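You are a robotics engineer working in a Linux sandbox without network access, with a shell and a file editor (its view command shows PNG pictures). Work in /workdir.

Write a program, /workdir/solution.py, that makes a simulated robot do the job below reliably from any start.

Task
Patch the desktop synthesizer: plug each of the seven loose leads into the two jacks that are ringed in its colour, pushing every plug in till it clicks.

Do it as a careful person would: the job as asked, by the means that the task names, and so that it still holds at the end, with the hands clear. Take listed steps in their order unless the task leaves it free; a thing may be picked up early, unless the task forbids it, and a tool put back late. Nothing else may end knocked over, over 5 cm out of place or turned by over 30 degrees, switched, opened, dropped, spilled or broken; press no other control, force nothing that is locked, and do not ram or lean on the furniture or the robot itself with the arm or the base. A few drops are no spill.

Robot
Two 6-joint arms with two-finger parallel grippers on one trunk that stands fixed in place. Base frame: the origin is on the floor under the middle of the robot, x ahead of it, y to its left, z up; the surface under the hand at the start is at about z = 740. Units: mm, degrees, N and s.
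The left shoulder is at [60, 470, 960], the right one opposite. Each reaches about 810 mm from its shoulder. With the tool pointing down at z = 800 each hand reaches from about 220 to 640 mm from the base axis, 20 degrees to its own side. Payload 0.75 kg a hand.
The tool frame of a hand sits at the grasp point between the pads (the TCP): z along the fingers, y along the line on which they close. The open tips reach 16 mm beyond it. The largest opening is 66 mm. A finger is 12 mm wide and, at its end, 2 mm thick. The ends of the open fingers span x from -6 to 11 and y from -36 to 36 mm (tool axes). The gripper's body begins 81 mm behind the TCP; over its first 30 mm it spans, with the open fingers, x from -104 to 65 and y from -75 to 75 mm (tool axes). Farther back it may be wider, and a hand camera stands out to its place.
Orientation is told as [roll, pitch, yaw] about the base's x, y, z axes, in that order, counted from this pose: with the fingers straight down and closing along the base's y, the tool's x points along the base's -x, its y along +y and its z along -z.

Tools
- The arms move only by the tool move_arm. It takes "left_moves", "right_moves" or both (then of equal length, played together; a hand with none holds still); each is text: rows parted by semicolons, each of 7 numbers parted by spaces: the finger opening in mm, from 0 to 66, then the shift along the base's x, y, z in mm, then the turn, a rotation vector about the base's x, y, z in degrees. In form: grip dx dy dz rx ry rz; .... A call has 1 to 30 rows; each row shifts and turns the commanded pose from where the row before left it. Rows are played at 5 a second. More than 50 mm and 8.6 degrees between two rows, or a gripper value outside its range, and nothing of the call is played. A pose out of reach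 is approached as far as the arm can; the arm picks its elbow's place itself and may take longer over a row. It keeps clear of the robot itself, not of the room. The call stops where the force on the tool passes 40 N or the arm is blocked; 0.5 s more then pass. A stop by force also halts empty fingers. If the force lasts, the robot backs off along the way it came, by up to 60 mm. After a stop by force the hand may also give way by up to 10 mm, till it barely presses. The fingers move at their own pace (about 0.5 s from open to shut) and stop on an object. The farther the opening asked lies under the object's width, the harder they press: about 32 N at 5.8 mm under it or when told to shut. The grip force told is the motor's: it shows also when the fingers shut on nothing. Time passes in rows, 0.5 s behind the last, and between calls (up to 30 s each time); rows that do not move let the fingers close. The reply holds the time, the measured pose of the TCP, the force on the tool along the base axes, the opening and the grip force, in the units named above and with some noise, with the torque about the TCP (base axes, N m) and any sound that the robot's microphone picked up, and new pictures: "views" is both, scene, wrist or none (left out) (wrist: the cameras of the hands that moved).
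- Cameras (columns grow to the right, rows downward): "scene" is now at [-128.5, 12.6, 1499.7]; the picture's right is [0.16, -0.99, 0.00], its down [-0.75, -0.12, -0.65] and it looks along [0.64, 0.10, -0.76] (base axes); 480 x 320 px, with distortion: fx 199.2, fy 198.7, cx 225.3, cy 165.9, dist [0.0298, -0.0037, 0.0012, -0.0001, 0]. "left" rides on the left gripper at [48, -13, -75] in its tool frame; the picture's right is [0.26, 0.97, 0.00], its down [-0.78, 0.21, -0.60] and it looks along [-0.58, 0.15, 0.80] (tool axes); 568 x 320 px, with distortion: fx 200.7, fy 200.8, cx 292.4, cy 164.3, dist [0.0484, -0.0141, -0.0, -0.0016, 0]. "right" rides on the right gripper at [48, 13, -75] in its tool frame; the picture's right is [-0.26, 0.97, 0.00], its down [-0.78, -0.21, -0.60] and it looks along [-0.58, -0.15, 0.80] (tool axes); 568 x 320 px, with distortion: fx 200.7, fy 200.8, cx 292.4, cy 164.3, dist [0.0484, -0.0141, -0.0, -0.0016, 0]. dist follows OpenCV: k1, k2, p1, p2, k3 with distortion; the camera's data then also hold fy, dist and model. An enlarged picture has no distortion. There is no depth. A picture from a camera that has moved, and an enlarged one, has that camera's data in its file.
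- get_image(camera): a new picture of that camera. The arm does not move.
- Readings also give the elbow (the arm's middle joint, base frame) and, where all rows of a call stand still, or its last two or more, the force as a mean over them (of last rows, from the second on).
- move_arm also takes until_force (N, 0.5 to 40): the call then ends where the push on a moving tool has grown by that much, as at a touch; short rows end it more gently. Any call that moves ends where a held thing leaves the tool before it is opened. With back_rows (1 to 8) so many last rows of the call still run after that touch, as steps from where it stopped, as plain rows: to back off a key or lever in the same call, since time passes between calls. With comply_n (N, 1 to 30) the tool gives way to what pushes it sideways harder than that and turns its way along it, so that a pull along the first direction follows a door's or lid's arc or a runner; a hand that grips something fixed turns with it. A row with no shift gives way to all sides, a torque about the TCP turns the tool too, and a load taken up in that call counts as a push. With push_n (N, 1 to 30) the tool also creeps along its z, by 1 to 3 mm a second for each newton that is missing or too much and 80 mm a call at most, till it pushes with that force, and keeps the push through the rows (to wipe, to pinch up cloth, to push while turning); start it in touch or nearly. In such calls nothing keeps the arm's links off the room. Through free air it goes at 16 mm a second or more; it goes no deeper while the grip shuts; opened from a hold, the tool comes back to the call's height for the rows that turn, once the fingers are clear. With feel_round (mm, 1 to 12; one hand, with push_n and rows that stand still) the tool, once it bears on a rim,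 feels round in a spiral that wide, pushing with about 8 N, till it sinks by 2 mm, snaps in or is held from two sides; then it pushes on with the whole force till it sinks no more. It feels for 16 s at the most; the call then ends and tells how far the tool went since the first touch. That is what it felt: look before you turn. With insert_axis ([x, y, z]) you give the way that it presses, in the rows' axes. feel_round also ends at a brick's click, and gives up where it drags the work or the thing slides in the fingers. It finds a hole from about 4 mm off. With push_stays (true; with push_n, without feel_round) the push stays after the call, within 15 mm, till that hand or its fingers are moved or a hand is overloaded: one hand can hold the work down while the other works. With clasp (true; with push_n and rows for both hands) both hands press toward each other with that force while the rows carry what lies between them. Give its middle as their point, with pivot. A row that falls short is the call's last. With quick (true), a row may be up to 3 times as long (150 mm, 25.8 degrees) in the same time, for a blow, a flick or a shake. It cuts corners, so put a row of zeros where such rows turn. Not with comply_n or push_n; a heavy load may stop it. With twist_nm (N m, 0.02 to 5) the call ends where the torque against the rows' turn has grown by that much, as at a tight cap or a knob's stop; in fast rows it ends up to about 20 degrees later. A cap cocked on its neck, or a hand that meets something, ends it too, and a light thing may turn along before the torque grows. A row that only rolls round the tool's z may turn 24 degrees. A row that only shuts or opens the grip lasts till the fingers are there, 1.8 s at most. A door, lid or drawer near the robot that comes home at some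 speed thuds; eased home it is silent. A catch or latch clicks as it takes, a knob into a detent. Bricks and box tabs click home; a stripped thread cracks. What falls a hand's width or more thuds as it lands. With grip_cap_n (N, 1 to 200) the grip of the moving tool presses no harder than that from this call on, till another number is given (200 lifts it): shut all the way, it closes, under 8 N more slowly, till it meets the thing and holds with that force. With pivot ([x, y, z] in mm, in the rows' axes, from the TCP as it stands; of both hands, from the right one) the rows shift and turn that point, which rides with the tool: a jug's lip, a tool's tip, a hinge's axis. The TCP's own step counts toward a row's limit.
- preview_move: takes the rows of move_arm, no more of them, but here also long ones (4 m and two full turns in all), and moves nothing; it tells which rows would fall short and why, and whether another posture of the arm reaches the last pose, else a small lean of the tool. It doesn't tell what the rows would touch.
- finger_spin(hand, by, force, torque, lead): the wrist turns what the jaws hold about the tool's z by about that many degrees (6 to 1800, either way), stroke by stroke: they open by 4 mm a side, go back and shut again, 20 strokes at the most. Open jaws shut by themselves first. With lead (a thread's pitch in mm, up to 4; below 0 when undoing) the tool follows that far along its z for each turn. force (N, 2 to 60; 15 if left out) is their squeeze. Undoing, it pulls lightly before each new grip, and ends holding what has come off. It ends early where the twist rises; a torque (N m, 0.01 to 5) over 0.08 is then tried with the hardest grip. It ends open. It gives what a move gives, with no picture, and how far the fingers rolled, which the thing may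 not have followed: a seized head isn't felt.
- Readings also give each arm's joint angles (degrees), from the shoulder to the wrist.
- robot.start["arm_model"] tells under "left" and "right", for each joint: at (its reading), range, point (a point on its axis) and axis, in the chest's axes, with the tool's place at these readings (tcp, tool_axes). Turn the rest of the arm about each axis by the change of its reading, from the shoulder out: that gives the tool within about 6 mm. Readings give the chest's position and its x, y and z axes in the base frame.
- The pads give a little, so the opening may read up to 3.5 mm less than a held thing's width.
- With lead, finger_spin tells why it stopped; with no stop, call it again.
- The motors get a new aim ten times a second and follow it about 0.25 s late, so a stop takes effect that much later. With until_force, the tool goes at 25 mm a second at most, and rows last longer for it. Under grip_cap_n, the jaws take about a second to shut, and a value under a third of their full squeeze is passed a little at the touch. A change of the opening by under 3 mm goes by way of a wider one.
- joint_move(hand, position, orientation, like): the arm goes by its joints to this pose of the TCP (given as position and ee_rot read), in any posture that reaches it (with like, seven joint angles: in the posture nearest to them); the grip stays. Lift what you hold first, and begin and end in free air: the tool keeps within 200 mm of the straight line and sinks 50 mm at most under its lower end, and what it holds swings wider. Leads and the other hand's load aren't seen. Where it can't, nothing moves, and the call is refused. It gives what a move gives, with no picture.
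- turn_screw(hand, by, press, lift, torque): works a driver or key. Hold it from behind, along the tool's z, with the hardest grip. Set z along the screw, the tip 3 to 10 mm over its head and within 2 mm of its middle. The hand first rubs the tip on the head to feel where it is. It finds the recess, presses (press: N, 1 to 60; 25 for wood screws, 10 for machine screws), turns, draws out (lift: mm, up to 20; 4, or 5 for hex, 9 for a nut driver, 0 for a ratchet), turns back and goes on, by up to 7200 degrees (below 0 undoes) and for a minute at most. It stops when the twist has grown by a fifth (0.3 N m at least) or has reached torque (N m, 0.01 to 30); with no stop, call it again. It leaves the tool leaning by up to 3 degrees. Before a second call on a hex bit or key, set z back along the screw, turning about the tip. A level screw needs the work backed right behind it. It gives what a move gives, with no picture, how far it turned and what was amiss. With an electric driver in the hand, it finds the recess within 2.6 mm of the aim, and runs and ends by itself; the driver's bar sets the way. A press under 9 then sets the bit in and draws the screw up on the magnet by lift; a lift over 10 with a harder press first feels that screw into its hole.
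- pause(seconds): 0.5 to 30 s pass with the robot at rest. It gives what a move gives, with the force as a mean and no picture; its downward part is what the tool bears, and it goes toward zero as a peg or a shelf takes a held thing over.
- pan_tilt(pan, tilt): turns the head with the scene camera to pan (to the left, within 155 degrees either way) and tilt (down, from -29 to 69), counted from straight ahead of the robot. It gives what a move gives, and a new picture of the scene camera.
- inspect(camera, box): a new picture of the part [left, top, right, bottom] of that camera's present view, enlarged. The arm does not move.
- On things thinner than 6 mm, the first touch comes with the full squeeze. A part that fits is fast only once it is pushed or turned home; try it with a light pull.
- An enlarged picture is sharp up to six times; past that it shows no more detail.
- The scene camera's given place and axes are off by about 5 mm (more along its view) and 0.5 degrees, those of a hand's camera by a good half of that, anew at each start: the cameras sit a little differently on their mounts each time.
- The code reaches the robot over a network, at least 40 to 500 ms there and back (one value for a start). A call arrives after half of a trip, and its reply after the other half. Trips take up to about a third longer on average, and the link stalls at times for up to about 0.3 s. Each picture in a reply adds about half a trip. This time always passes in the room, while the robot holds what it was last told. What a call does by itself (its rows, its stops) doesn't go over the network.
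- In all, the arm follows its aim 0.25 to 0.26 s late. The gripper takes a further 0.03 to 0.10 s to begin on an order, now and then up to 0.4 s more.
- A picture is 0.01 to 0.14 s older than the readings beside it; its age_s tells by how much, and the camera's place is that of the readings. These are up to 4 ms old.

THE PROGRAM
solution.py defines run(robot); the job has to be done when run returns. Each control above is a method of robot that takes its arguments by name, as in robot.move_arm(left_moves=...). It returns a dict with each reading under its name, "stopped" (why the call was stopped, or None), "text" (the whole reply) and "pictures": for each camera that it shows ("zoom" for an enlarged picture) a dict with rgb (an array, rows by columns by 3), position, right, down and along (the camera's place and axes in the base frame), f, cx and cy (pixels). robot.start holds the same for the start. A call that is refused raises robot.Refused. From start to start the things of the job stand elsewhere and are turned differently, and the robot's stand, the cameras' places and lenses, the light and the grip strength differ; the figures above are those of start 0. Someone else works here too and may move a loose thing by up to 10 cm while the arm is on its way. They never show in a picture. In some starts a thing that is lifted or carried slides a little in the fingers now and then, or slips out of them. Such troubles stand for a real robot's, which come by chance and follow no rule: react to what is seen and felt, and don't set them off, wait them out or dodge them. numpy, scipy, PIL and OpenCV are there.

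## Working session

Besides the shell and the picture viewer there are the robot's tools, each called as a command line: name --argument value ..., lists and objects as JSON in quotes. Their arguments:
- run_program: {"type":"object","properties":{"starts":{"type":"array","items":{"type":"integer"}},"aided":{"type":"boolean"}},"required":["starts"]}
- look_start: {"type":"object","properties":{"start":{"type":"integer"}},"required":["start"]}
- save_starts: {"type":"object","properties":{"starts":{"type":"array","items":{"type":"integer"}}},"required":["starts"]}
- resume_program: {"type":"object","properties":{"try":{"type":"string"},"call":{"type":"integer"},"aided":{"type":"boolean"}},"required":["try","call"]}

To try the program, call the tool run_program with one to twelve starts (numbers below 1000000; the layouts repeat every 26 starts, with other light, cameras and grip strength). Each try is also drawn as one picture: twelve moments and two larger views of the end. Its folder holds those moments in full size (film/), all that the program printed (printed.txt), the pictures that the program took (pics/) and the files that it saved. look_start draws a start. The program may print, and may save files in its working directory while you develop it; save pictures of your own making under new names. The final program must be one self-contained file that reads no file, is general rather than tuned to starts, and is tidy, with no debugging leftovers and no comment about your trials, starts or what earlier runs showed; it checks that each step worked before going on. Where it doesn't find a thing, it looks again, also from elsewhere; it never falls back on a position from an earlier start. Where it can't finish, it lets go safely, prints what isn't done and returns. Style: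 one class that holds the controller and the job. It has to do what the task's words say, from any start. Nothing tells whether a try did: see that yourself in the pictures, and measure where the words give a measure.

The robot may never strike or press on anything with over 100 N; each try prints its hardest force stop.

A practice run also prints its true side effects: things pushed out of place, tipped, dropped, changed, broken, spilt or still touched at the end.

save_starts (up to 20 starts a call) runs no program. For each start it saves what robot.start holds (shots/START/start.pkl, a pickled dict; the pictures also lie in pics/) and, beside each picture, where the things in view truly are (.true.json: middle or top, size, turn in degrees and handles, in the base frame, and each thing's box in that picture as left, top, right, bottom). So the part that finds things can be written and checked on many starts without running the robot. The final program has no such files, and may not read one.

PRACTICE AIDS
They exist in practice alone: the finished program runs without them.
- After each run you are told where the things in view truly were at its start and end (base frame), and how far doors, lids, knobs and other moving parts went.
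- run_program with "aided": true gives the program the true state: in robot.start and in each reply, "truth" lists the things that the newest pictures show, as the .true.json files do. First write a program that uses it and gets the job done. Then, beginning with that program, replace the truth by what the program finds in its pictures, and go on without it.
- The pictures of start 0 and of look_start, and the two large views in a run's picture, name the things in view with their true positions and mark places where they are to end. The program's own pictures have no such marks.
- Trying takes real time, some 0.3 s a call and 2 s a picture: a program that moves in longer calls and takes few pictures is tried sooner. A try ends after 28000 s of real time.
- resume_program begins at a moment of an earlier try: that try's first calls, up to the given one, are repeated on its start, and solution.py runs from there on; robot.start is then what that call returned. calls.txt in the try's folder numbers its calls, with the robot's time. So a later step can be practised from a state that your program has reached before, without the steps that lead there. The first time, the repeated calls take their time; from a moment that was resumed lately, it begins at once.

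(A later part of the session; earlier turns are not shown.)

```bash
cd /workdir; ls runs/004_start0 runs/004_start0/pics; cat runs/004_start0/calls.txt | cut -c1-200; cut -c1-300 runs/004_start0/printed.txt | head -60; cat > tools/cat.py <<'E'
import sys, cv2, numpy as np
# usage: cat.py out ncols scale files...
out=sys.argv[1]; nc=int(sys.argv[2]); sc=float(sys.argv[3]); fs=sys.argv[4:]
ims=[cv2.imread(f) for f in fs]
ims=[cv2.resize(i,None,fx=sc,fy=sc,interpolation=cv2.INTER_CUBIC if sc>1 else cv2.INTER_AREA) for i in ims]
H=max(i.shape[0] for i in ims); W=max(i.shape[1] for i in ims)
nr=(len(ims)+nc-1)//nc
M=np.zeros((nr*H,nc*W,3),np.uint8)
for k,i in enumerate(ims):
    i=i.copy(); cv2.putText(i,fs[k].split('/')[-1][:-4],(3,14),0,0.45,(0,255,255),1)
    M[(k//nc)*H:(k//nc)*H+i.shape[0],(k%nc)*W:(k%nc)*W+i.shape[1]]=i
cv2.imwrite(out,M)
E
python3 tools/cat.py tmp/a.png 2 1.5 runs/004_start0/pics/*zoom*.png
```

```text
runs/004_start0:
calls.txt
film
film.png
pics
printed.txt
solution.py

runs/004_start0/pics:
000_left.json
000_left.png
000_right.json
000_right.png
000_scene.json
000_scene.png
001_left.json
001_left.png
001_right.json
001_right.png
001_scene.json
001_scene.png
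002_scene.json
002_scene.png
003_zoom.json
003_zoom.png
004_zoom.json
004_zoom.png
005_zoom.json
005_zoom.png
006_zoom.json
006_zoom.png
1 2.0 s move_arm
2 3.4 s pan_tilt
3 3.6 s inspect
4 3.8 s inspect
5 4.0 s inspect
6 4.2 s inspect
dict_keys(['stopped', 'text', 'time', 'left_position', 'left_ee_rot', 'left_ft_force', 'left_wrist_torque', 'left_finger_gap', 'left_grip_force', 'left_joint angles', 'left_elbow', 'right_position', 'right_ee_rot', 'right_ft_force', 'right_wrist_torque', 'right_finger_gap', 'right_grip_force', 'righ
[{'name': 'red jack plug', 'centre': [489.0, -483.0, 745.0], 'size': [10.0, 12.0, 47.0], 'yaw': -162.0, 'tilt': 90, 'foot_top_z': [740.0, 751.0]}, {'name': 'red jack plug', 'centre': [479.0, -442.0, 745.0], 'size': [10.0, 12.0, 47.0], 'yaw': -123.0, 'tilt': 90, 'foot_top_z': [740.0, 750.0]}, {'name'
['Refused', 'start']
time: 2.0
left_position: [326.7, 375.5, 1032.3]
left_ee_rot: [0.4, 1.3, -0.1]
left_ft_force: [6.4, -2.6, 1.9]
left_wrist_torque: [0.06, 0.1, 0.09]
left_finger_gap: 66.0
left_grip_force: 0.0
left_joint angles: [19.5, -13.2, 0.0, 109.6, 0.1, 84.9, 19.3]
left_elbow: [49.9, 472.9, 1266.1]
right_position: [373.8, -426.8, 1045.2]
right_ee_rot: [-0.3, 1.1, 0.1]
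right_ft_force: [7.0, 2.3, 2.5]
right_wrist_torque: [0.01, -0.14, -0.14]
right_finger_gap: 66.0
right_grip_force: 0.0
right_joint angles: [7.9, -7.3, 0.0, 101.1, -0.1, 87.3, 7.8]
right_elbow: [81.0, -467.0, 1265.2]
left joints allow a turn about the tool's z of: [190.0, -150.0]
right joints allow a turn about the tool's z of: [160.0, -180.0]
chest position: [-0.0, 0.1, 959.9]
chest axes: [[1.0, 0.0, 0.0], [0.0, 1.0, 0.0], [0.0, 0.0, 1.0]]
head pan, tilt: [9.1, 49.8]
dict_keys(['stopped', 'text', 'time', 'left_position', 'left_ee_rot', 'left_ft_force', 'left_wrist_torque', 'left_finger_gap', 'left_grip_force', 'left_joint angles', 'left_elbow', 'right_position', 'right_ee_rot', 'right_ft_force', 'right_wrist_torque', 'right_finger_gap', 'right_grip_force', 'righ
time: 3.4
left_position: [326.6, 375.5, 1032.2]
left_ee_rot: [0.4, 1.3, -0.1]
left_ft_force: [5.5, -1.9, 1.4]
left_wrist_torque: [0.02, 0.09, 0.06]
left_finger_gap: 66.0
left_grip_force: 0.0
left_joint angles: [19.5, -13.2, 0.0, 109.7, 0.1, 84.9, 19.3]
left_elbow: [50.1, 473.9, 1266.0]
right_position: [373.6, -426.9, 1045.1]
right_ee_rot: [-0.3, 1.1, 0.1]
right_ft_force: [6.4, 1.5, 1.2]
right_wrist_torque: [0.02, -0.1, -0.13]
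right_finger_gap: 66.0
right_grip_force: 0.1
right_joint angles: [7.9, -7.3, 0.0, 101.2, -0.1, 87.3, 7.8]
right_elbow: [81.0, -467.0, 1265.2]
chest position: [-0.0, 0.1, 959.9]
chest axes: [[1.0, 0.0, 0.0], [0.0, 1.0, 0.0], [0.0, 0.0, 1.0]]
head pan, tilt: [0.0, 51.9]
0.6410913467407227 5.92 times; it has an f, cx and cy of its own {'position': array([-129.6,   -0. , 1496.8]), 'right': array([-6.e-04, -1.e+00,  0.e+00]), 'down': array([-7.869e-01,  5.000e-04, -6.170e-01]), 'along': array([ 6.170e-01, -4.000e-04, -7.869e-01]), 'f': 1179.0, 'cx': 241.8, 'cy': 194.9
dict_keys(['stopped', 'text', '5.92 times; it has an f, cx and cy of its own', 'truth', 'pictures'])
0.6784195899963379 5.92 times; it has an f, cx and cy of its own {'position': array([-129.6,   -0. , 1496.8]), 'right': array([-6.e-04, -1.e+00,  0.e+00]), 'down': array([-7.869e-01,  5.000e-04, -6.170e-01]), 'along': array([ 6.170e-01, -4.000e-04, -7.869e-01]), 'f': 1179.0, 'cx': 559.4, 'cy': 100.1
dict_keys(['stopped', 'text', '5.92 times; it has an f, cx and cy of its own', 'truth', 'pictures'])
0.6467099189758301 5.92 times; it has an f, cx and cy of its own {'position': array([-129.6,   -0. , 1496.8]), 'right': array([-6.e-04, -1.e+00,  0.e+00]), 'down': array([-7.869e-01,  5.000e-04, -6.170e-01]), 'along': array([ 6.170e-01, -4.000e-04, -7.869e-01]), 'f': 1179.0, 'cx': -158.0, 'cy': 183.
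dict_keys(['stopped', 'text', '5.92 times; it has an f, cx and cy of its own', 'truth', 'pictures'])
0.5456898212432861 5.93 times; it has an f, cx and cy of its own {'position': array([-129.6,   -0. , 1496.8]), 'right': array([-6.e-04, -1.e+00,  0.e+00]), 'down': array([-7.869e-01,  5.000e-04, -6.170e-01]), 'along': array([ 6.170e-01, -4.000e-04, -7.869e-01]), 'f': 1180.8, 'cx': 135.4, 'cy': 11.2,
dict_keys(['stopped', 'text', '5.93 times; it has an f, cx and cy of its own', 'truth', 'pictures'])
Traceback (most recent call last):
  File "solution.py", line 23, in run
```

View /workdir/tmp/a.png

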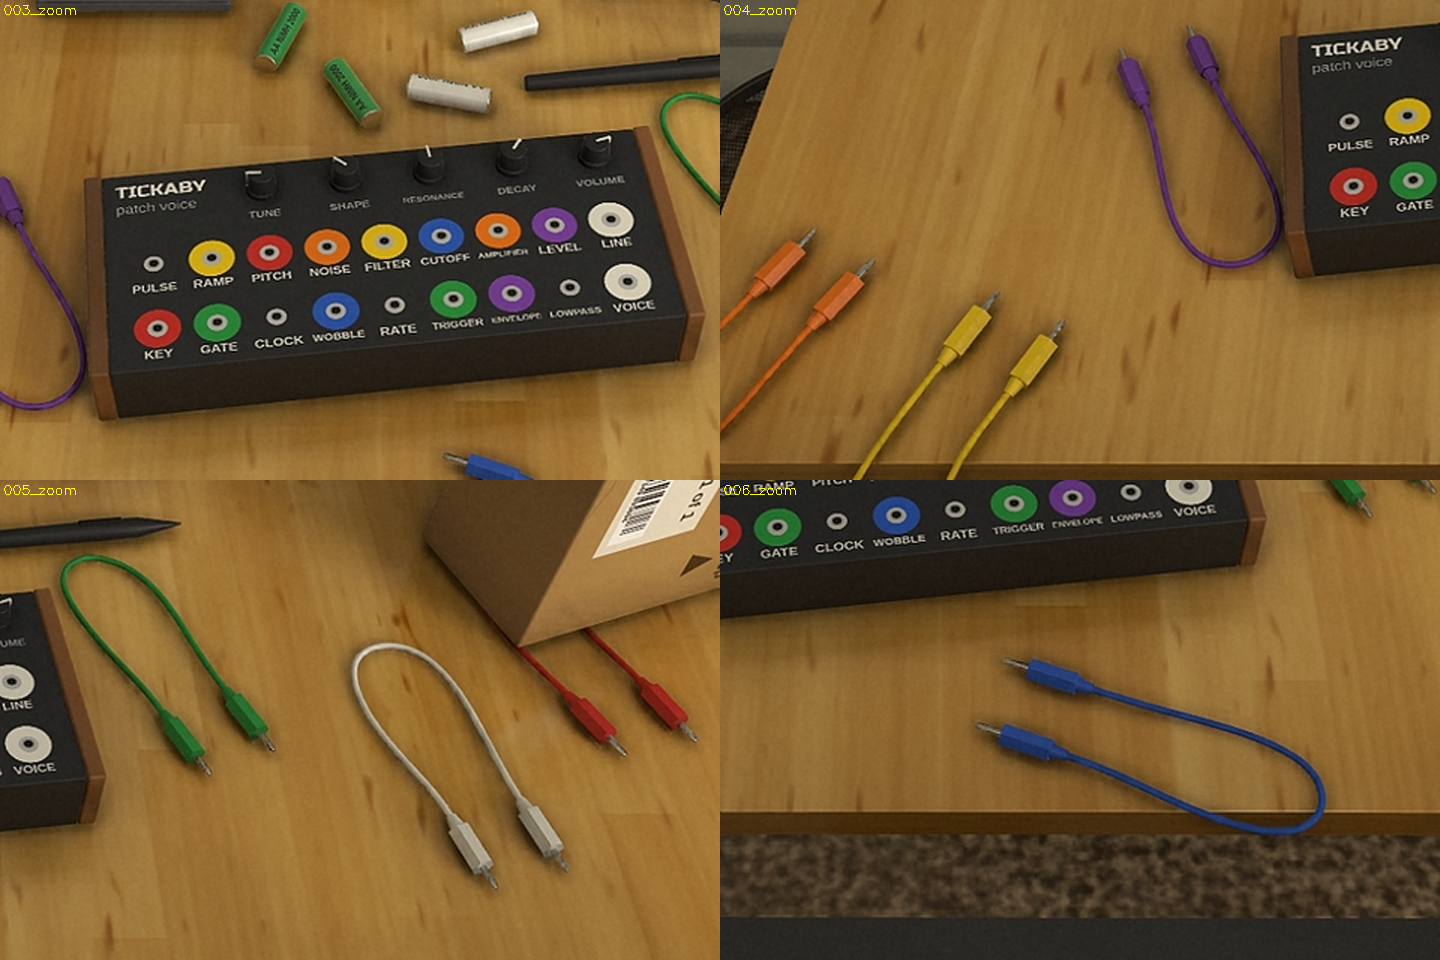

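```bash
cd /workdir; cat > solution.py <<'E'
import numpy as np, pickle, time
def run(robot):
    def show(r,tag):
        print(tag, r['time'], r['stopped'], *[ (r[h+'_position'], r[h+'_ee_rot'], r[h+'_ft_force'], r[h+'_finger_gap']) for h in ['left']])
    r=robot.move_arm(left_moves='66 0 0 0 0 0 0', right_moves='66 0 -40 10 0 0 0')
    r=robot.move_arm(right_moves='66 0 -40 10 0 0 0;'*5+'66 0 0 0 0 0 0')
    r=robot.pan_tilt(pan=0,tilt=52)
    t=time.time()
    r=robot.move_arm(left_moves='66 10 -15 -20 0 0 0;'*8+'66 0 0 0 0 0 0',views='wrist'); show(r,'a'); print(time.time()-t)
    for i in range(3):
        t=time.time()
        r=robot.move_arm(left_moves='66 0 0 0 0 0 0'); show(r,'z'); print(time.time()-t)
    r=robot.inspect(camera='left',box=[140,0,424,160])
    print(r['text'], {k:(v if k!='rgb' else v.shape) for k,v in r['pictures']['zoom'].items()})
    for ax in range(3):
      for sg in (1,-1):
        for i in range(5):
            d=[0,0,0]; d[ax]=sg*1.0
            r=robot.move_arm(left_moves='66 %f %f %f 0 0 0'%tuple(d)); show(r,str(d))
    r=robot.move_arm(left_moves='10 0 0 0 0 0 0;'*4,views='both'); show(r,'g')
    r=robot.inspect(camera='left',box=[200,100,380,280])
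    print(r['text'], {k:(v if k!='rgb' else v.shape) for k,v in r['pictures']['zoom'].items()})
    r=robot.move_arm(left_moves='0 0 0 0 0 0 0;'*4,views='wrist'); show(r,'g')
    r=robot.move_arm(left_moves='10 0 0 15 0 0 0;'*4,views='both'); show(r,'g')
    def zoom(P,w=40):
        c=robot.get_image(camera='scene')['pictures']['scene']
        d=np.array(P)-c['position']; z=d@c['along']
        u,v=c['cx']+c['f']*(d@c['right'])/z, c['cy']+c['f']*(d@c['down'])/z
        robot.inspect(camera='scene',box=[int(u-w),int(v-w*2/3),int(u+w),int(v+w*2/3)])
    zoom(np.array(r['left_position'])+[0,0,70],60)
    r=robot.move_arm(left_moves='10 0 0 0 0 0 -7.5;'*12); show(r,'g')
    zoom(np.array(r['left_position'])+[0,0,70],60)
    r=robot.move_arm(left_moves='10 0 0 0 0 0 -7.5;'*6); show(r,'g')
    zoom(np.array(r['left_position'])+[0,0,70],60)
    print(robot.preview_move(left_moves='10 0 0 0 0 -50 0;10 500 0 0 0 0 0'))
E
```

```text
(no output)
```

run_program --starts '[0]'

```text
start 0: the program ran to its end; ended at 46 s after 51 calls; force stops 0; side effects: none; picture: runs/005_start0/film.png
truly, at the start (base frame, mm): red jack plug middle [489.0, -483.0, 745.0], turned -162.0 degrees; red jack plug middle [479.0, -442.0, 745.0], turned -123.0 degrees; yellow bay lead middle [266.0, 320.0, 727.0]; yellow jack plug middle [347.0, 301.0, 745.0], turned -32.0 degrees; yellow jack plug middle [330.0, 264.0, 745.0], turned 157.0 degrees; green bay lead middle [554.0, -202.0, 743.0]; green jack plug middle [482.0, -256.0, 745.0], turned -172.0 degrees; green jack plug middle [466.0, -219.0, 745.0], turned -166.0 degrees; blue bay lead middle [296.0, -128.0, 744.0]; blue jack plug middle [310.0, -40.0, 745.0], turned 30.0 degrees; blue jack plug middle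 [347.0, -54.0, 745.0], turned 44.0 degrees; purple bay lead middle [440.0, 190.0, 743.0]; purple jack plug middle [510.0, 245.0, 745.0], turned 2.0 degrees; purple jack plug middle [527.0, 209.0, 745.0], turned 14.0 degrees; orange bay lead middle [300.0, 429.0, 749.0]; orange jack plug middle [386.0, 405.0, 745.0], turned -62.0 degrees
truly, at the end (base frame, mm): red bay lead middle [565.0, -430.0, 743.0]; red jack plug middle [489.0, -483.0, 745.0], turned -162.0 degrees; red jack plug middle [479.0, -442.0, 745.0], turned -123.0 degrees; yellow bay lead middle [266.0, 320.0, 727.0]; yellow jack plug middle [347.0, 301.0, 745.0], turned -32.0 degrees; yellow jack plug middle [330.0, 264.0, 745.0], turned 157.0 degrees; green bay lead middle [554.0, -202.0, 743.0]; green jack plug middle [482.0, -256.0, 745.0], turned -172.0 degrees; green jack plug middle [466.0, -219.0, 745.0], turned -166.0 degrees; blue bay lead middle [296.0, -128.0, 744.0]; blue jack plug middle [310.0, -40.0, 745.0], turned 30.0 degrees; purple bay lead middle [440.0, 190.0, 743.0]; purple jack plug middle [510.0, 245.0, 745.0], turned 2.0 degrees; purple jack plug middle [527.0, 209.0, 745.0], turned 14.0 degrees; orange bay lead middle [300.0, 429.0, 749.0]; orange jack plug middle [386.0, 405.0, 745.0], turned -62.0 degrees
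6.0)
[0, 1.0, 0] 21.8 None ([403.0, 27.3, 855.6], [2.0, 1.7, -0.1], [10.8, -14.6, -1.5], 66.0)
[0, -1.0, 0] 22.8 None ([402.8, 27.4, 855.3], [2.0, 1.7, -0.1], [3.3, -4.1, -2.8], 66.0)
[0, -1.0, 0] 23.7 None ([402.7, 27.1, 857.0], [2.0, 1.7, -0.1], [-2.7, 3.1, -3.2], 66.0)
[0, -1.0, 0] 24.5 None ([403.5, 26.3, 858.4], [1.9, 1.6, -0.1], [-3.6, 5.2, -2.6], 66.0)
[0, -1.0, 0] 25.3 None ([404.4, 24.8, 862.3], [1.5, 1.3, -0.1], [-5.5, 8.1, -1.5], 66.0)
[0, -1.0, 0] 26.2 None ([405.1, 23.7, 865.1], [1.3, 1.1, 0.0], [-7.2, 11.3, -1.3], 66.0)
[0, 0, 1.0] 27.0 None ([405.3, 23.5, 865.8], [1.3, 1.1, 0.0], [-7.3, 10.5, -1.3], 66.0)
[0, 0, 1.0] 27.9 None ([405.2, 23.5, 865.9], [1.3, 1.1, -0.1], [-3.6, 6.3, -1.0], 66.0)
[0, 0, 1.0] 28.7 None ([404.8, 23.9, 866.0], [1.4, 1.2, -0.1], [-5.4, 6.2, -1.7], 66.0)
[0, 0, 1.0] 29.5 None ([404.8, 23.8, 866.0], [1.4, 1.2, -0.1], [-0.4, 2.5, -1.6], 66.0)
[0, 0, 1.0] 30.4 None ([404.6, 23.6, 867.1], [1.5, 1.3, -0.1], [-6.7, 9.4, -2.1], 66.0)
[0, 0, -1.0] 31.2 None ([404.6, 23.5, 867.1], [1.5, 1.3, -0.1], [-3.0, 3.4, 0.2], 66.0)
[0, 0, -1.0] 32.0 None ([404.7, 23.3, 867.4], [1.4, 1.2, -0.1], [-7.8, 10.9, 0.0], 66.0)
[0, 0, -1.0] 32.9 None ([404.8, 23.2, 867.7], [1.4, 1.2, -0.1], [-7.8, 11.6, -0.4], 66.0)
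[0, 0, -1.0] 33.7 None ([404.9, 23.1, 867.7], [1.4, 1.2, -0.1], [-7.3, 10.6, 0.1], 66.0)
[0, 0, -1.0] 34.6 None ([405.6, 21.8, 868.0], [1.0, 0.9, -0.1], [-0.9, 0.8, 1.9], 66.0)
g 36.4 None ([406.1, 21.6, 866.5], [0.9, 0.7, 0.0], [3.6, -3.5, 1.6], 9.2)
1.79 times; it has an f, cx and cy of its own {'position': array([358.3,   7.2, 941.6]), 'right': array([-0.258 ,  0.966 ,  0.0191]), 'down': array([0.7838, 0.1977, 0.5888]), 'along': array([ 0.565 ,  0.1668, -0.8081]), 'f': 359.8, 'cx': 287.7, 'cy': 114.6, 'age_s': 0.046, 'rgb': (319, 568, 3)}
g 38.4 None ([406.3, 21.5, 865.9], [0.9, 0.7, 0.1], [3.3, -4.1, 2.1], 0.0)
g 39.9 None ([406.1, 22.0, 923.7], [1.2, 0.8, 0.1], [-8.1, 11.2, -1.6], 10.0)
g 43.4 None ([405.6, 21.5, 923.1], [-1.1, 1.3, -89.6], [4.2, -4.7, 0.7], 10.0)
g 45.7 None ([406.0, 21.8, 928.2], [-1.6, 0.3, -134.7], [-10.2, 13.3, -2.4], 10.0)
{'stopped': None, 'text': 'left hand would fall short: row 2 (row 2: joint 2 at its end (1 is at the shoulder); short by 301.0 mm and 0.0 degrees; no clear posture reaches the last pose from here)', 'left hand would fall short': 'row 2 (row 2: joint 2 at its end (1 is at the shoulder); short by 301.0 mm and 0.0 degrees; no clear posture reaches the last pose from here)', 'pictures': {}}
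```

```bash
cd /workdir; head -42 runs/005_start0/printed.txt | cut -c1-160; ls runs/005_start0/pics | grep png; P=runs/005_start0/pics; python3 tools/cat.py tmp/a.png 3 0.9 $(ls $P/*left.png $P/*zoom.png | sort | tail -n +2)
```

```text
a 6.4 None ([407.6, 23.6, 867.4], [1.2, 1.0, -0.1], [-9.5, 12.6, 0.7], 66.0)
2.888946294784546
z 7.3 None ([407.6, 23.5, 867.4], [1.2, 1.0, -0.1], [-7.9, 13.2, -0.1], 66.0)
0.7117981910705566
z 8.1 None ([407.6, 23.4, 867.5], [1.2, 1.0, -0.1], [-7.6, 12.2, -0.8], 66.0)
0.5805873870849609
z 9.0 None ([407.6, 23.3, 867.5], [1.1, 1.0, -0.1], [-8.1, 11.3, -0.7], 66.0)
0.6383695602416992
2.04 times; it has an f, cx and cy of its own {'position': array([360.1,   8.8, 942.3]), 'right': array([-0.256 ,  0.9664,  0.0239]), 'down': array([0.7866, 0.1
[1.0, 0, 0] 10.0 None ([407.5, 23.3, 867.5], [1.2, 1.0, -0.1], [-9.4, 12.5, -0.2], 66.0)
[1.0, 0, 0] 10.8 None ([407.5, 22.7, 867.4], [1.2, 1.0, -0.1], [-10.4, 13.2, -0.2], 66.0)
[1.0, 0, 0] 11.7 None ([407.6, 22.6, 867.4], [1.2, 1.0, -0.1], [-9.6, 12.5, -0.5], 66.0)
[1.0, 0, 0] 12.5 None ([408.2, 22.1, 866.5], [1.2, 1.0, -0.1], [-9.6, 13.1, -0.2], 66.0)
[1.0, 0, 0] 13.4 None ([408.3, 21.9, 866.8], [1.2, 1.0, -0.1], [-10.5, 13.4, -1.0], 66.0)
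[-1.0, 0, 0] 14.2 None ([408.3, 21.9, 866.8], [1.2, 1.0, -0.1], [-5.9, 7.5, 0.4], 66.0)
[-1.0, 0, 0] 15.1 None ([408.3, 21.8, 866.7], [1.2, 1.0, -0.1], [-4.8, 7.2, 0.2], 66.0)
[-1.0, 0, 0] 15.9 None ([408.2, 22.0, 865.4], [1.2, 1.0, -0.1], [5.6, -5.3, 1.8], 66.0)
[-1.0, 0, 0] 16.7 None ([408.1, 22.0, 865.2], [1.2, 1.0, -0.1], [4.8, -5.9, 0.5], 66.0)
[-1.0, 0, 0] 17.6 None ([406.2, 23.3, 859.7], [1.6, 1.3, -0.1], [8.5, -10.9, 0.1], 66.0)
[0, 1.0, 0] 18.4 None ([405.7, 23.7, 858.7], [1.7, 1.4, -0.1], [9.7, -10.5, -0.6], 66.0)
[0, 1.0, 0] 19.2 None ([404.4, 25.4, 855.0], [2.0, 1.7, -0.1], [12.2, -14.8, -1.7], 66.0)
[0, 1.0, 0] 20.2 None ([403.4, 26.6, 854.8], [2.0, 1.7, -0.1], [11.2, -15.0, -1.6], 66.0)
[0, 1.0, 0] 21.0 None ([403.4, 26.6, 855.0], [2.0, 1.7, -0.1], [8.2, -10.0, -2.3], 66.0)
[0, 1.0, 0] 21.8 None ([403.0, 27.3, 855.6], [2.0, 1.7, -0.1], [10.8, -14.6, -1.5], 66.0)
[0, -1.0, 0] 22.8 None ([402.8, 27.4, 855.3], [2.0, 1.7, -0.1], [3.3, -4.1, -2.8], 66.0)
[0, -1.0, 0] 23.7 None ([402.7, 27.1, 857.0], [2.0, 1.7, -0.1], [-2.7, 3.1, -3.2], 66.0)
[0, -1.0, 0] 24.5 None ([403.5, 26.3, 858.4], [1.9, 1.6, -0.1], [-3.6, 5.2, -2.6], 66.0)
[0, -1.0, 0] 25.3 None ([404.4, 24.8, 862.3], [1.5, 1.3, -0.1], [-5.5, 8.1, -1.5], 66.0)
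[0, -1.0, 0] 26.2 None ([405.1, 23.7, 865.1], [1.3, 1.1, 0.0], [-7.2, 11.3, -1.3], 66.0)
[0, 0, 1.0] 27.0 None ([405.3, 23.5, 865.8], [1.3, 1.1, 0.0], [-7.3, 10.5, -1.3], 66.0)
[0, 0, 1.0] 27.9 None ([405.2, 23.5, 865.9], [1.3, 1.1, -0.1], [-3.6, 6.3, -1.0], 66.0)
[0, 0, 1.0] 28.7 None ([404.8, 23.9, 866.0], [1.4, 1.2, -0.1], [-5.4, 6.2, -1.7], 66.0)
[0, 0, 1.0] 29.5 None ([404.8, 23.8, 866.0], [1.4, 1.2, -0.1], [-0.4, 2.5, -1.6], 66.0)
[0, 0, 1.0] 30.4 None ([404.6, 23.6, 867.1], [1.5, 1.3, -0.1], [-6.7, 9.4, -2.1], 66.0)
[0, 0, -1.0] 31.2 None ([404.6, 23.5, 867.1], [1.5, 1.3, -0.1], [-3.0, 3.4, 0.2], 66.0)
[0, 0, -1.0] 32.0 None ([404.7, 23.3, 867.4], [1.4, 1.2, -0.1], [-7.8, 10.9, 0.0], 66.0)
[0, 0, -1.0] 32.9 None ([404.8, 23.2, 867.7], [1.4, 1.2, -0.1], [-7.8, 11.6, -0.4], 66.0)
[0, 0, -1.0] 33.7 None ([404.9, 23.1, 867.7], [1.4, 1.2, -0.1], [-7.3, 10.6, 0.1], 66.0)
[0, 0, -1.0] 34.6 None ([405.6, 21.8, 868.0], [1.0, 0.9, -0.1], [-0.9, 0.8, 1.9], 66.0)
g 36.4 None ([406.1, 21.6, 866.5], [0.9, 0.7, 0.0], [3.6, -3.5, 1.6], 9.2)
1.79 times; it has an f, cx and cy of its own {'position': array([358.3,   7.2, 941.6]), 'right': array([-0.258 ,  0.966 ,  0.0191]), 'down': array([0.7838, 0.1
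g 38.4 None ([406.3, 21.5, 865.9], [0.9, 0.7, 0.1], [3.3, -4.1, 2.1], 0.0)
000_left.png
000_right.png
000_scene.png
003_scene.png
004_left.png
009_zoom.png
045_left.png
045_scene.png
046_zoom.png
047_left.png
048_left.png
048_scene.png
049_scene.png
050_zoom.png
052_scene.png
053_zoom.png
055_scene.png
056_zoom.png
```

View /workdir/tmp/a.png

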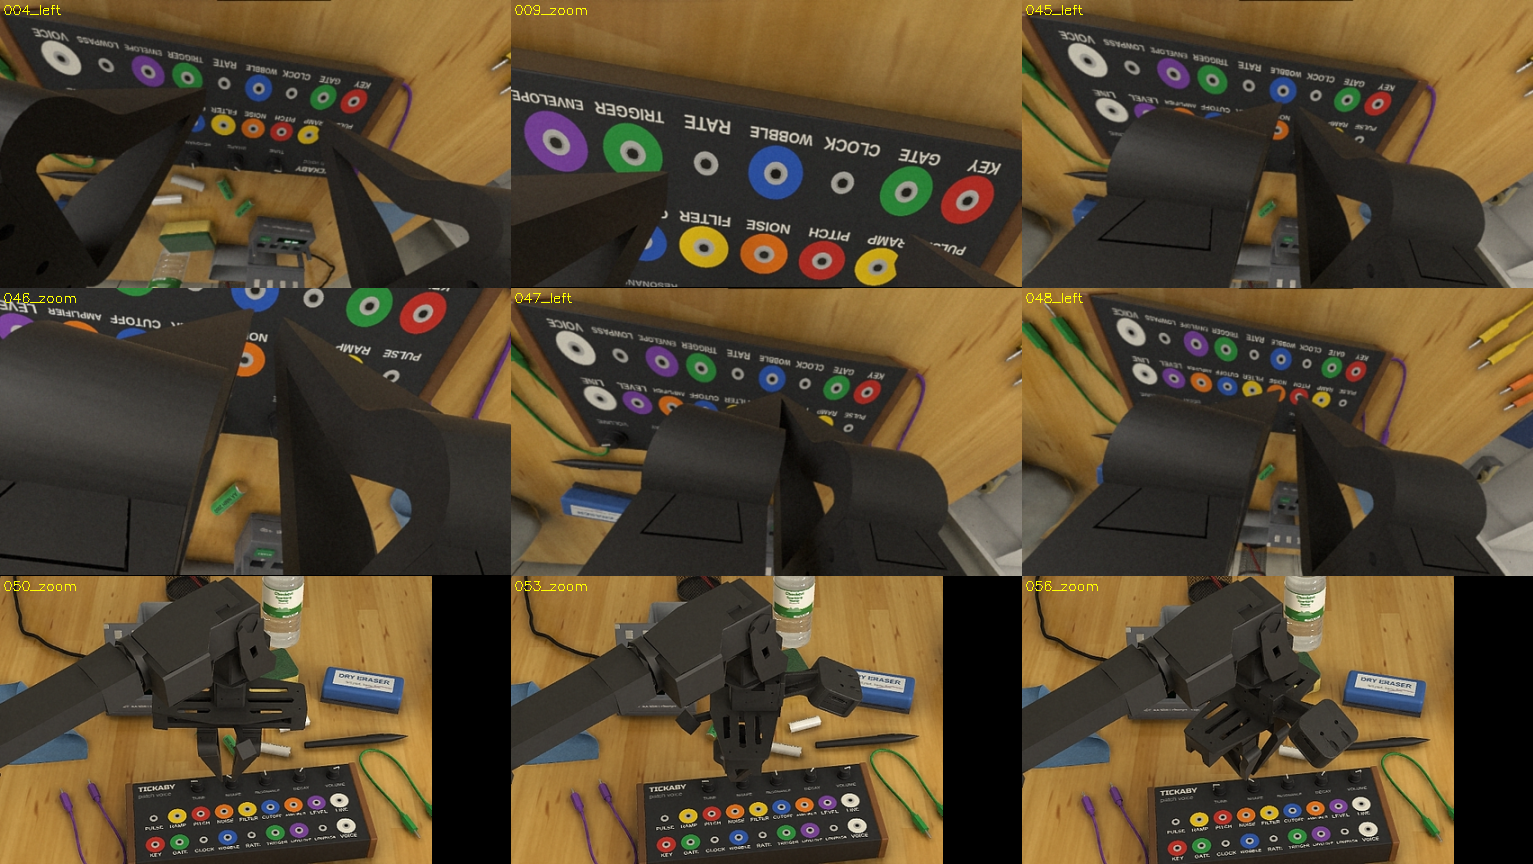

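```bash
cd /workdir; mkdir -p dev; cat > dev/kin.py <<'E'
import numpy as np, cv2, pickle, time
from scipy.spatial.transform import Rotation as Rot
SH={'left':np.array([60.,470,960]),'right':np.array([60.,-470,960])}
R0=np.diag([-1.,1,-1])
L1=np.hypot(300,59.55); A1=np.arctan2(59.55,300); L2=300.; L3=199.7
def rx(a): c,s=np.cos(a),np.sin(a); return np.array([[1,0,0],[0,c,-s],[0,s,c]])
def ry(a): c,s=np.cos(a),np.sin(a); return np.array([[c,0,s],[0,1,0],[-s,0,c]])
def rz(a): c,s=np.cos(a),np.sin(a); return np.array([[c,-s,0],[s,c,0],[0,0,1]])
def fk(h,q):
    q=np.radians(q)
    R=rz(q[0]); p=SH[h]+R@ry(q[1]+A1)@[0,0,L1]
    R=R@ry(q[1]+q[2]); p=p+R@[0,0,L2]
    R=R@rz(q[3])@ry(q[4])@rz(q[5])
    return p+R@[0,0,L3],R
def ik(h,p,R):
    w=p-R[:,2]*L3-SH[h]; az=np.arctan2(w[1],w[0]); r=np.hypot(w[0],w[1]); d=np.linalg.norm(w)
    c=(d*d-L1*L1-L2*L2)/(2*L1*L2)
    if abs(c)>1: return None
    e=np.arccos(c); s=np.arctan2(r,w[2])-np.arctan2(L2*np.sin(e),L1+L2*np.cos(e))
    M=(rz(az)@ry(s+e)).T@R
    return np.degrees([az,s-A1,e+A1,np.arctan2(M[1,2],M[0,2]),np.arccos(np.clip(M[2,2],-1,1)),np.arctan2(M[2,1],-M[2,0])])
def pose_of(r,h):
    return np.array(r[h+'_position'],float),Rot.from_euler('xyz',r[h+'_ee_rot'],degrees=True).as_matrix()@R0
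def rotvec(R): return np.degrees(Rot.from_matrix(R).as_rotvec())
def rotm(v): return Rot.from_rotvec(np.radians(v)).as_matrix()
def tool(az,tilt,roll=0):
    return rz(np.radians(az))@ry(np.radians(180-tilt))@rz(np.radians(roll))
E
cat > dev/e1.py <<'E'
def run(robot):
    log=[]
    h='left'
    p,R=pose_of(robot.start,h); R=R0.copy()
    st={'p':p,'R':R}
    def rows_to(p,R,n):
        d=(p-st['p'])/n; v=rotvec(R@st['R'].T)/n; st['p']=p; st['R']=R
        return ['10 %.4f %.4f %.4f %.4f %.4f %.4f'%(*d,*v)]*n
    def go(rows,tag):
        r=robot.move_arm(left_moves=';'.join(rows))
        log.append((tag,st['p'],st['R'],{k:v for k,v in r.items() if k.startswith(h) or k=='time'}))
    robot.move_arm(right_moves='66 0 -40 10 0 0 0;'*5+'66 0 0 0 0 0 0')
    go(rows_to(np.array([450.,30,880]),tool(-40,47),12),'go')
    q0=ik(h,st['p'],st['R']); print(q0)
    for j in range(6):
        q=q0.copy()
        for s in [1]*6+[-1]*12+[1]*6:
            q[j]+=s*0.25
            go(rows_to(*fk(h,q),1),j)
    for j in (1,2):
      for amp in (3,-3):
        q=q0.copy(); q[j]+=amp; go(rows_to(*fk(h,q),2),'big')
        go(rows_to(*fk(h,q0),2),'big')
        go(['10 0 0 0 0 0 0']*5,'big')
    pickle.dump(log,open('log.pkl','wb'))
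E
cat dev/kin.py dev/e1.py > solution.py
python3 -c "
import sys; sys.path.insert(0,'dev')
from kin import *
d=pickle.load(open('shots/0/start.pkl','rb'))
for h in SH: print(ik(h,*pose_of(d,h)).round(2), d[h+'_joint angles'])
"
```

```text
[-5.128e+01  1.368e+01  7.799e+01 -6.000e-02  8.953e+01 -5.107e+01] [51.3, 13.6, 0.0, 78.0, 0.1, 89.6, 51.1]
[42.04 13.65 86.53  0.   81.02 41.84] [42.0, 13.6, 0.0, 86.5, 0.0, 81.1, 41.8]
```

run_program --starts '[0]'

```text
start 0: the program ran to its end; ended at 142 s after 158 calls; force stops 0; side effects: none; picture: runs/006_start0/film.png
truly, at the start (base frame, mm): red jack plug middle [489.0, -483.0, 745.0], turned -162.0 degrees; red jack plug middle [479.0, -442.0, 745.0], turned -123.0 degrees; yellow bay lead middle [266.0, 320.0, 727.0]; yellow jack plug middle [347.0, 301.0, 745.0], turned -32.0 degrees; yellow jack plug middle [330.0, 264.0, 745.0], turned 157.0 degrees; green bay lead middle [554.0, -202.0, 743.0]; green jack plug middle [482.0, -256.0, 745.0], turned -172.0 degrees; green jack plug middle [466.0, -219.0, 745.0], turned -166.0 degrees; blue bay lead middle [296.0, -128.0, 744.0]; blue jack plug middle [310.0, -40.0, 745.0], turned 30.0 degrees; blue jack plug middle [347.0, -54.0, 745.0], turned 44.0 degrees; purple bay lead middle [440.0, 190.0, 743.0]; purple jack plug middle [510.0, 245.0, 745.0], turned 2.0 degrees; purple jack plug middle [527.0, 209.0, 745.0], turned 14.0 degrees; orange bay lead middle [300.0, 429.0, 749.0]; orange jack plug middle [386.0, 405.0, 745.0], turned -62.0 degrees
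truly, at the end (base frame, mm): red bay lead middle [565.0, -430.0, 743.0]; red jack plug middle [489.0, -483.0, 745.0], turned -162.0 degrees; red jack plug middle [479.0, -442.0, 745.0], turned -123.0 degrees; yellow bay lead middle [266.0, 320.0, 727.0]; yellow jack plug middle [347.0, 301.0, 745.0], turned -32.0 degrees; yellow jack plug middle [330.0, 264.0, 745.0], turned 157.0 degrees; green bay lead middle [554.0, -202.0, 743.0]; green jack plug middle [482.0, -256.0, 745.0], turned -172.0 degrees; green jack plug middle [466.0, -219.0, 745.0], turned -166.0 degrees; blue bay lead middle [296.0, -128.0, 744.0]; blue jack plug middle [310.0, -40.0, 745.0], turned 30.0 degrees; blue jack plug middle [347.0, -54.0, 745.0], turned 44.0 degrees; purple bay lead middle [440.0, 190.0, 743.0]; purple jack plug middle [510.0, 245.0, 745.0], turned 2.0 degrees; purple jack plug middle [527.0, 209.0, 745.0], turned 14.0 degrees; orange bay lead middle [300.0, 429.0, 749.0]
[-51.21704066  29.68484514  95.9870425   46.35381483  11.33857177
 -53.4920773 ]
```

```bash
cd /workdir; ls runs/006_start0; cat > tmp/an.py <<'E'
import sys; sys.path.insert(0,'dev')
from kin import *
np.set_printoptions(precision=2,suppress=True,linewidth=200)
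log=pickle.load(open('runs/006_start0/log.pkl','rb'))
q0=ik('left',log[0][1],log[0][2])
def J(q):
    p,R=fk('left',q); M=np.zeros((6,6))
    for j in range(6):
        d=np.zeros(6); d[j]=1e-3; p2,R2=fk('left',q+d)
        M[:3,j]=(p2-p)/1000/np.radians(1e-3); M[3:,j]=rotvec(R2@R.T)/1e-3
    return M
for i,(tag,p,R,r) in enumerate(log):
    if tag in(3,5) or (tag in (0,4) and i%2): continue
    qc=ik('left',p,R); ja=np.array(r['left_joint angles']); qm=np.array([-ja[0],ja[1],ja[3],-ja[4],ja[5],-ja[6]])
    tau=J(qm).T@np.r_[r['left_ft_force'],r['left_wrist_torque']]
    print(tag,(qc-q0)[[0,1,2,4]],(qm-q0),tau[[0,1,2,4]])
E
python3 tmp/an.py
```

```text
calls.txt
film
film.png
log.pkl
pics
printed.txt
solution.py
go [0. 0. 0. 0.] [-0.38 -0.18 -0.79 -6.05  1.56  6.19] [ 0.07 -1.28 -0.68 -0.05]
0 [0.5 0.  0.  0. ] [ 0.22 -0.08 -0.49 -5.35  1.16  5.49] [-0.19 -0.69 -1.19 -0.35]
0 [1. 0. 0. 0.] [ 0.82 -0.08 -0.39 -6.25  1.26  6.39] [-0.16 -0.13  0.85  0.24]
0 [1.5 0.  0.  0. ] [ 1.42 -0.08 -0.39 -6.95  1.06  7.39] [-0.06 -1.2  -1.5  -0.39]
0 [1. 0. 0. 0.] [ 1.42 -0.08 -0.29 -6.75  0.96  6.89] [ 0.   -0.02 -0.27 -0.08]
0 [0.5 0.  0.  0. ] [ 0.92 -0.08 -0.19 -4.45  0.96  4.89] [ 0.17 -1.38 -1.63 -0.44]
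0 [0. 0. 0. 0.] [ 0.42 -0.08 -0.19 -4.35  0.96  4.59] [ 0.88 -0.61 -0.06  0.17]
0 [-0.5  0.   0.   0. ] [-0.28 -0.08 -0.19 -4.75  1.26  4.89] [ 0.71 -0.92  0.15  0.24]
0 [-1.  0.  0.  0.] [-0.58 -0.08 -0.19 -7.05  0.96  7.29] [-0.52 -0.34  0.24  0.11]
0 [-1.5  0.   0.   0. ] [-1.18 -0.08 -0.19 -4.85  1.26  5.09] [ 0.5  -0.87 -1.2  -0.19]
0 [-1.  0.  0.  0.] [-1.18 -0.08 -0.09 -4.95  1.06  5.19] [-0.59  0.12  0.14 -0.16]
0 [-0.5  0.   0.   0. ] [-0.68 -0.08 -0.09 -6.65  1.16  7.09] [-0.12 -0.45  0.4   0.21]
0 [0. 0. 0. 0.] [-0.38 -0.08 -0.09 -5.65  1.26  5.89] [-0.56  0.38  0.81  0.09]
1 [-0.    0.25  0.   -0.  ] [-0.38 -0.08 -0.19 -4.35  1.26  4.79] [ 0.34 -1.02 -0.01  0.28]
1 [ 0.   0.5  0.  -0. ] [-0.28  0.12 -0.09 -5.85  0.96  5.99] [-0.77 -0.96 -0.46 -0.18]
1 [-0.    0.75  0.    0.  ] [-0.28  0.42 -0.09 -4.65  0.96  4.89] [ 0.28 -1.58 -0.47 -0.04]
1 [0. 1. 0. 0.] [-0.28  0.52 -0.09 -3.05  0.96  3.39] [-0.4  -1.53 -1.13 -0.26]
1 [0.   1.25 0.   0.  ] [-0.28  0.92 -0.09 -4.75  0.96  4.99] [ 0.26 -1.13 -0.15  0.17]
1 [-0.   1.5  0.   0. ] [-0.18  1.22 -0.09 -3.15  0.76  3.39] [ 0.19 -1.68 -0.91 -0.04]
1 [0.   1.25 0.   0.  ] [-0.18  1.22 -0.09 -4.05  0.76  4.09] [-0.24 -0.44  0.18 -0.01]
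1 [0. 1. 0. 0.] [-0.18  1.22 -0.09 -5.25  0.96  5.39] [-0.8   0.4   0.56 -0.12]
1 [-0.    0.75  0.    0.  ] [-0.08  1.22 -0.09 -6.25  0.86  6.79] [ 0.08  0.24 -0.13  0.04]
1 [ 0.   0.5  0.  -0. ] [-0.08  1.22 -0.09 -5.65  0.86  5.89] [ 0.47  0.7  -0.04 -0.03]
1 [-0.    0.25  0.   -0.  ] [-0.08  1.22 -0.09 -5.85  1.16  6.19] [0.07 1.04 0.21 0.03]
1 [0. 0. 0. 0.] [-0.08  1.12 -0.09 -5.85  1.26  6.19] [-0.23  2.13  0.11 -0.17]
1 [ 0.   -0.25  0.    0.  ] [-0.08  0.82 -0.09 -5.75  1.16  5.99] [-0.43  2.27  0.21 -0.25]
1 [ 0.  -0.5  0.  -0. ] [-0.08  0.52 -0.09 -5.65  1.16  6.09] [-0.73  2.57  0.05 -0.29]
1 [ 0.   -0.75  0.    0.  ] [-0.08  0.42 -0.09 -6.05  1.16  6.49] [-0.18  2.05 -0.11 -0.2 ]
1 [-0. -1.  0. -0.] [-0.08  0.12 -0.09 -6.85  1.16  7.29] [0.44 2.92 1.4  0.29]
1 [ 0.   -1.25  0.    0.  ] [-0.08 -0.08 -0.09 -7.05  1.16  7.49] [-0.57  2.31  0.56 -0.17]
1 [-0.  -1.5  0.   0. ] [-0.08 -0.38 -0.09 -7.45  1.16  7.79] [-0.2   2.58  0.93  0.07]
1 [ 0.   -1.25  0.    0.  ] [-0.08 -0.48 -0.09 -6.15  0.86  6.79] [-0.24  0.9  -0.46 -0.22]
1 [-0. -1.  0. -0.] [-0.08 -0.48 -0.09 -5.45  0.86  5.79] [-0.67  1.09  0.42 -0.14]
1 [ 0.   -0.75  0.    0.  ] [ 0.02 -0.48 -0.09 -3.75  0.76  4.19] [-0.01  0.17 -0.89 -0.25]
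1 [ 0.  -0.5  0.  -0. ] [ 0.02 -0.48 -0.09 -4.75  0.96  5.19] [-0.13 -0.03 -0.23 -0.14]
1 [ 0.   -0.25  0.    0.  ] [ 0.02 -0.48 -0.09 -4.95  0.96  5.19] [ 0.14 -1.09  0.01  0.07]
1 [0. 0. 0. 0.] [ 0.02 -0.48  0.01 -3.65  0.86  3.99] [ 0.   -1.44 -1.42 -0.3 ]
2 [ 0.    0.    0.25 -0.  ] [ 0.02 -0.38  0.01 -5.15  0.96  5.19] [-0.51 -0.57 -0.44 -0.32]
2 [-0.  -0.   0.5  0. ] [ 0.02 -0.38  0.31 -4.25  0.96  4.49] [-0.08 -1.62 -1.33 -0.29]
2 [-0.    0.    0.75  0.  ] [ 0.02 -0.38  0.51 -5.55  1.06  5.49] [-0.31 -0.69 -0.31 -0.2 ]
2 [0. 0. 1. 0.] [ 0.02 -0.38  1.01 -4.25  0.86  4.39] [-0.16 -1.13 -0.87 -0.17]
2 [0.   0.   1.25 0.  ] [ 0.02 -0.38  1.31 -3.05  0.66  3.29] [-0.07 -1.81 -1.37 -0.27]
2 [0.  0.  1.5 0. ] [ 0.02 -0.38  1.31 -4.85  0.96  5.09] [ 0.18 -1.7  -1.01 -0.08]
2 [0.   0.   1.25 0.  ] [ 0.02 -0.38  1.31 -5.35  0.96  5.39] [ 0.33 -1.27 -0.08  0.14]
2 [0. 0. 1. 0.] [ 0.02 -0.38  1.31 -5.85  1.06  5.89] [-0.26  0.07  1.56  0.45]
2 [-0.    0.    0.75  0.  ] [ 0.02 -0.38  1.11 -5.15  1.06  5.29] [ 0.22 -0.46  1.71  0.79]
2 [-0.  -0.   0.5  0. ] [ 0.02 -0.38  0.91 -5.35  1.16  5.59] [ 1.17 -1.22  0.75  0.66]
2 [ 0.    0.    0.25 -0.  ] [ 0.02 -0.28  0.51 -5.65  1.26  5.69] [ 0.16 -0.52  1.37  0.54]
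2 [0. 0. 0. 0.] [ 0.02 -0.28  0.51 -4.55  0.86  4.89] [ 0.48 -0.61  1.17  0.6 ]
2 [-0.    0.   -0.25 -0.  ] [ 0.02 -0.28  0.01 -5.95  0.96  6.09] [ 0.38 -0.07  2.06  0.82]
2 [ 0.   0.  -0.5 -0. ] [ 0.02 -0.28 -0.19 -5.65  1.06  5.99] [ 0.26 -0.98  1.28  0.6 ]
2 [ 0.    0.   -0.75  0.  ] [ 0.02 -0.28 -0.39 -5.05  1.06  5.59] [ 0.9  -0.53  1.03  0.61]
2 [ 0.  0. -1. -0.] [ 0.02 -0.18 -0.59 -5.85  1.26  6.09] [ 0.21 -0.24  1.54  0.59]
2 [ 0.    0.   -1.25  0.  ] [ 0.02 -0.18 -0.69 -5.05  1.06  5.19] [ 0.98 -1.13  0.78  0.68]
2 [ 0.   0.  -1.5  0. ] [ 0.02 -0.18 -1.29 -5.55  1.16  5.59] [ 0.63 -1.32  0.43  0.52]
2 [ 0.    0.   -1.25  0.  ] [ 0.02 -0.18 -1.29 -4.05  0.86  4.29] [-0.06 -1.08 -1.21 -0.25]
2 [ 0.  0. -1. -0.] [ 0.02 -0.18 -1.29 -4.35  1.16  4.59] [-0.53 -0.16 -0.28 -0.3 ]
2 [ 0.    0.   -0.75  0.  ] [ 0.02 -0.18 -0.89 -3.15  1.16  3.59] [-0.16 -1.26 -1.61 -0.43]
2 [ 0.   0.  -0.5 -0. ] [ 0.02 -0.18 -0.79 -4.65  1.16  4.59] [-0.37 -0.29 -0.79 -0.35]
2 [-0.    0.   -0.25 -0.  ] [ 0.02 -0.18 -0.69 -5.95  1.16  6.19] [-0.92 -0.11 -0.67 -0.42]
2 [0. 0. 0. 0.] [ 0.02 -0.18 -0.39 -4.55  0.96  5.09] [-0.31 -1.21 -1.45 -0.43]
4 [0.  0.  0.  0.5] [ 0.02  0.02 -0.19 -5.05  1.56  5.19] [-0.07 -0.1   0.22 -0.  ]
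4 [0. 0. 0. 1.] [ 0.02  0.02 -0.19 -4.45  1.56  4.89] [-0.13 -1.36 -1.72 -0.47]
4 [0.  0.  0.  1.5] [ 0.02  0.02 -0.19 -4.65  2.16  4.89] [-0.16 -0.25  0.05 -0.03]
4 [0. 0. 0. 1.] [ 0.02  0.02 -0.19 -4.65  2.36  4.79] [-0.15 -0.17  0.17 -0.04]
4 [0.  0.  0.  0.5] [ 0.02  0.02 -0.19 -6.15  1.96  6.29] [-0.2  -0.54  0.5   0.27]
4 [0. 0. 0. 0.] [ 0.02  0.02 -0.19 -5.55  1.46  5.99] [ 0.31 -0.13  0.21  0.25]
4 [ 0.   0.   0.  -0.5] [ 0.02  0.02 -0.19 -6.95  0.36  7.19] [-0.78 -0.05 -0.4  -0.23]
4 [ 0.  0.  0. -1.] [ 0.02  0.02 -0.19 -5.95  0.36  6.09] [ 0.53 -0.47 -0.74 -0.07]
4 [ 0.   0.   0.  -1.5] [ 0.02  0.02 -0.19 -6.35 -0.64  6.79] [ 0.51 -0.53 -0.94 -0.07]
4 [ 0.  0.  0. -1.] [ 0.02  0.02 -0.19 -6.15 -0.14  6.39] [ 0.43  0.36 -0.37 -0.06]
4 [ 0.   0.   0.  -0.5] [ 0.02  0.02 -0.19 -5.75  0.46  5.89] [ 0.38 -1.   -0.64 -0.15]
4 [0. 0. 0. 0.] [ 0.02  0.02 -0.19 -5.95  0.76  6.29] [ 0.71 -0.9   0.4   0.32]
big [-0.  3.  0.  0.] [ 0.02  2.62 -0.19 -3.65  0.76  3.89] [ 0.07 -1.58 -1.23 -0.22]
big [0. 0. 0. 0.] [ 0.02  1.02 -0.09 -4.85  0.96  5.39] [-0.13  1.84 -0.74 -0.4 ]
big [0. 0. 0. 0.] [ 0.02  0.92 -0.09 -4.65  0.96  5.29] [-0.5   1.55 -1.03 -0.57]
big [ 0. -3.  0.  0.] [ 0.02 -1.68 -0.09 -4.75  0.96  5.09] [ 0.44  1.38 -0.28 -0.21]
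big [0. 0. 0. 0.] [ 0.02 -0.48  0.21 -4.05  0.96  4.39] [-0.18 -0.86  0.19  0.03]
big [0. 0. 0. 0.] [ 0.02 -0.48  0.21 -4.55  1.06  4.69] [-0.07 -0.93  0.03  0.02]
big [0. 0. 3. 0.] [ 0.02 -0.38  3.11 -4.05  0.66  4.79] [-0.56 -1.38 -1.21 -0.41]
big [0. 0. 0. 0.] [ 0.02 -0.38  0.61 -6.25  0.86  6.29] [ 0.47 -0.09  1.65  0.76]
big [0. 0. 0. 0.] [ 0.02 -0.38  0.51 -6.35  0.86  6.29] [-0.36  0.19  2.08  0.7 ]
big [ 0.  0. -3.  0.] [ 0.02 -0.38 -2.39 -4.75  1.16  5.19] [ 0.96 -0.48  1.42  0.8 ]
big [0. 0. 0. 0.] [ 0.02 -0.28 -0.79 -6.05  1.26  6.09] [-0.19 -1.14 -0.55 -0.13]
big [0. 0. 0. 0.] [ 0.02 -0.18 -0.79 -6.15  1.26  6.29] [-0.47 -1.14 -0.68 -0.19]
```

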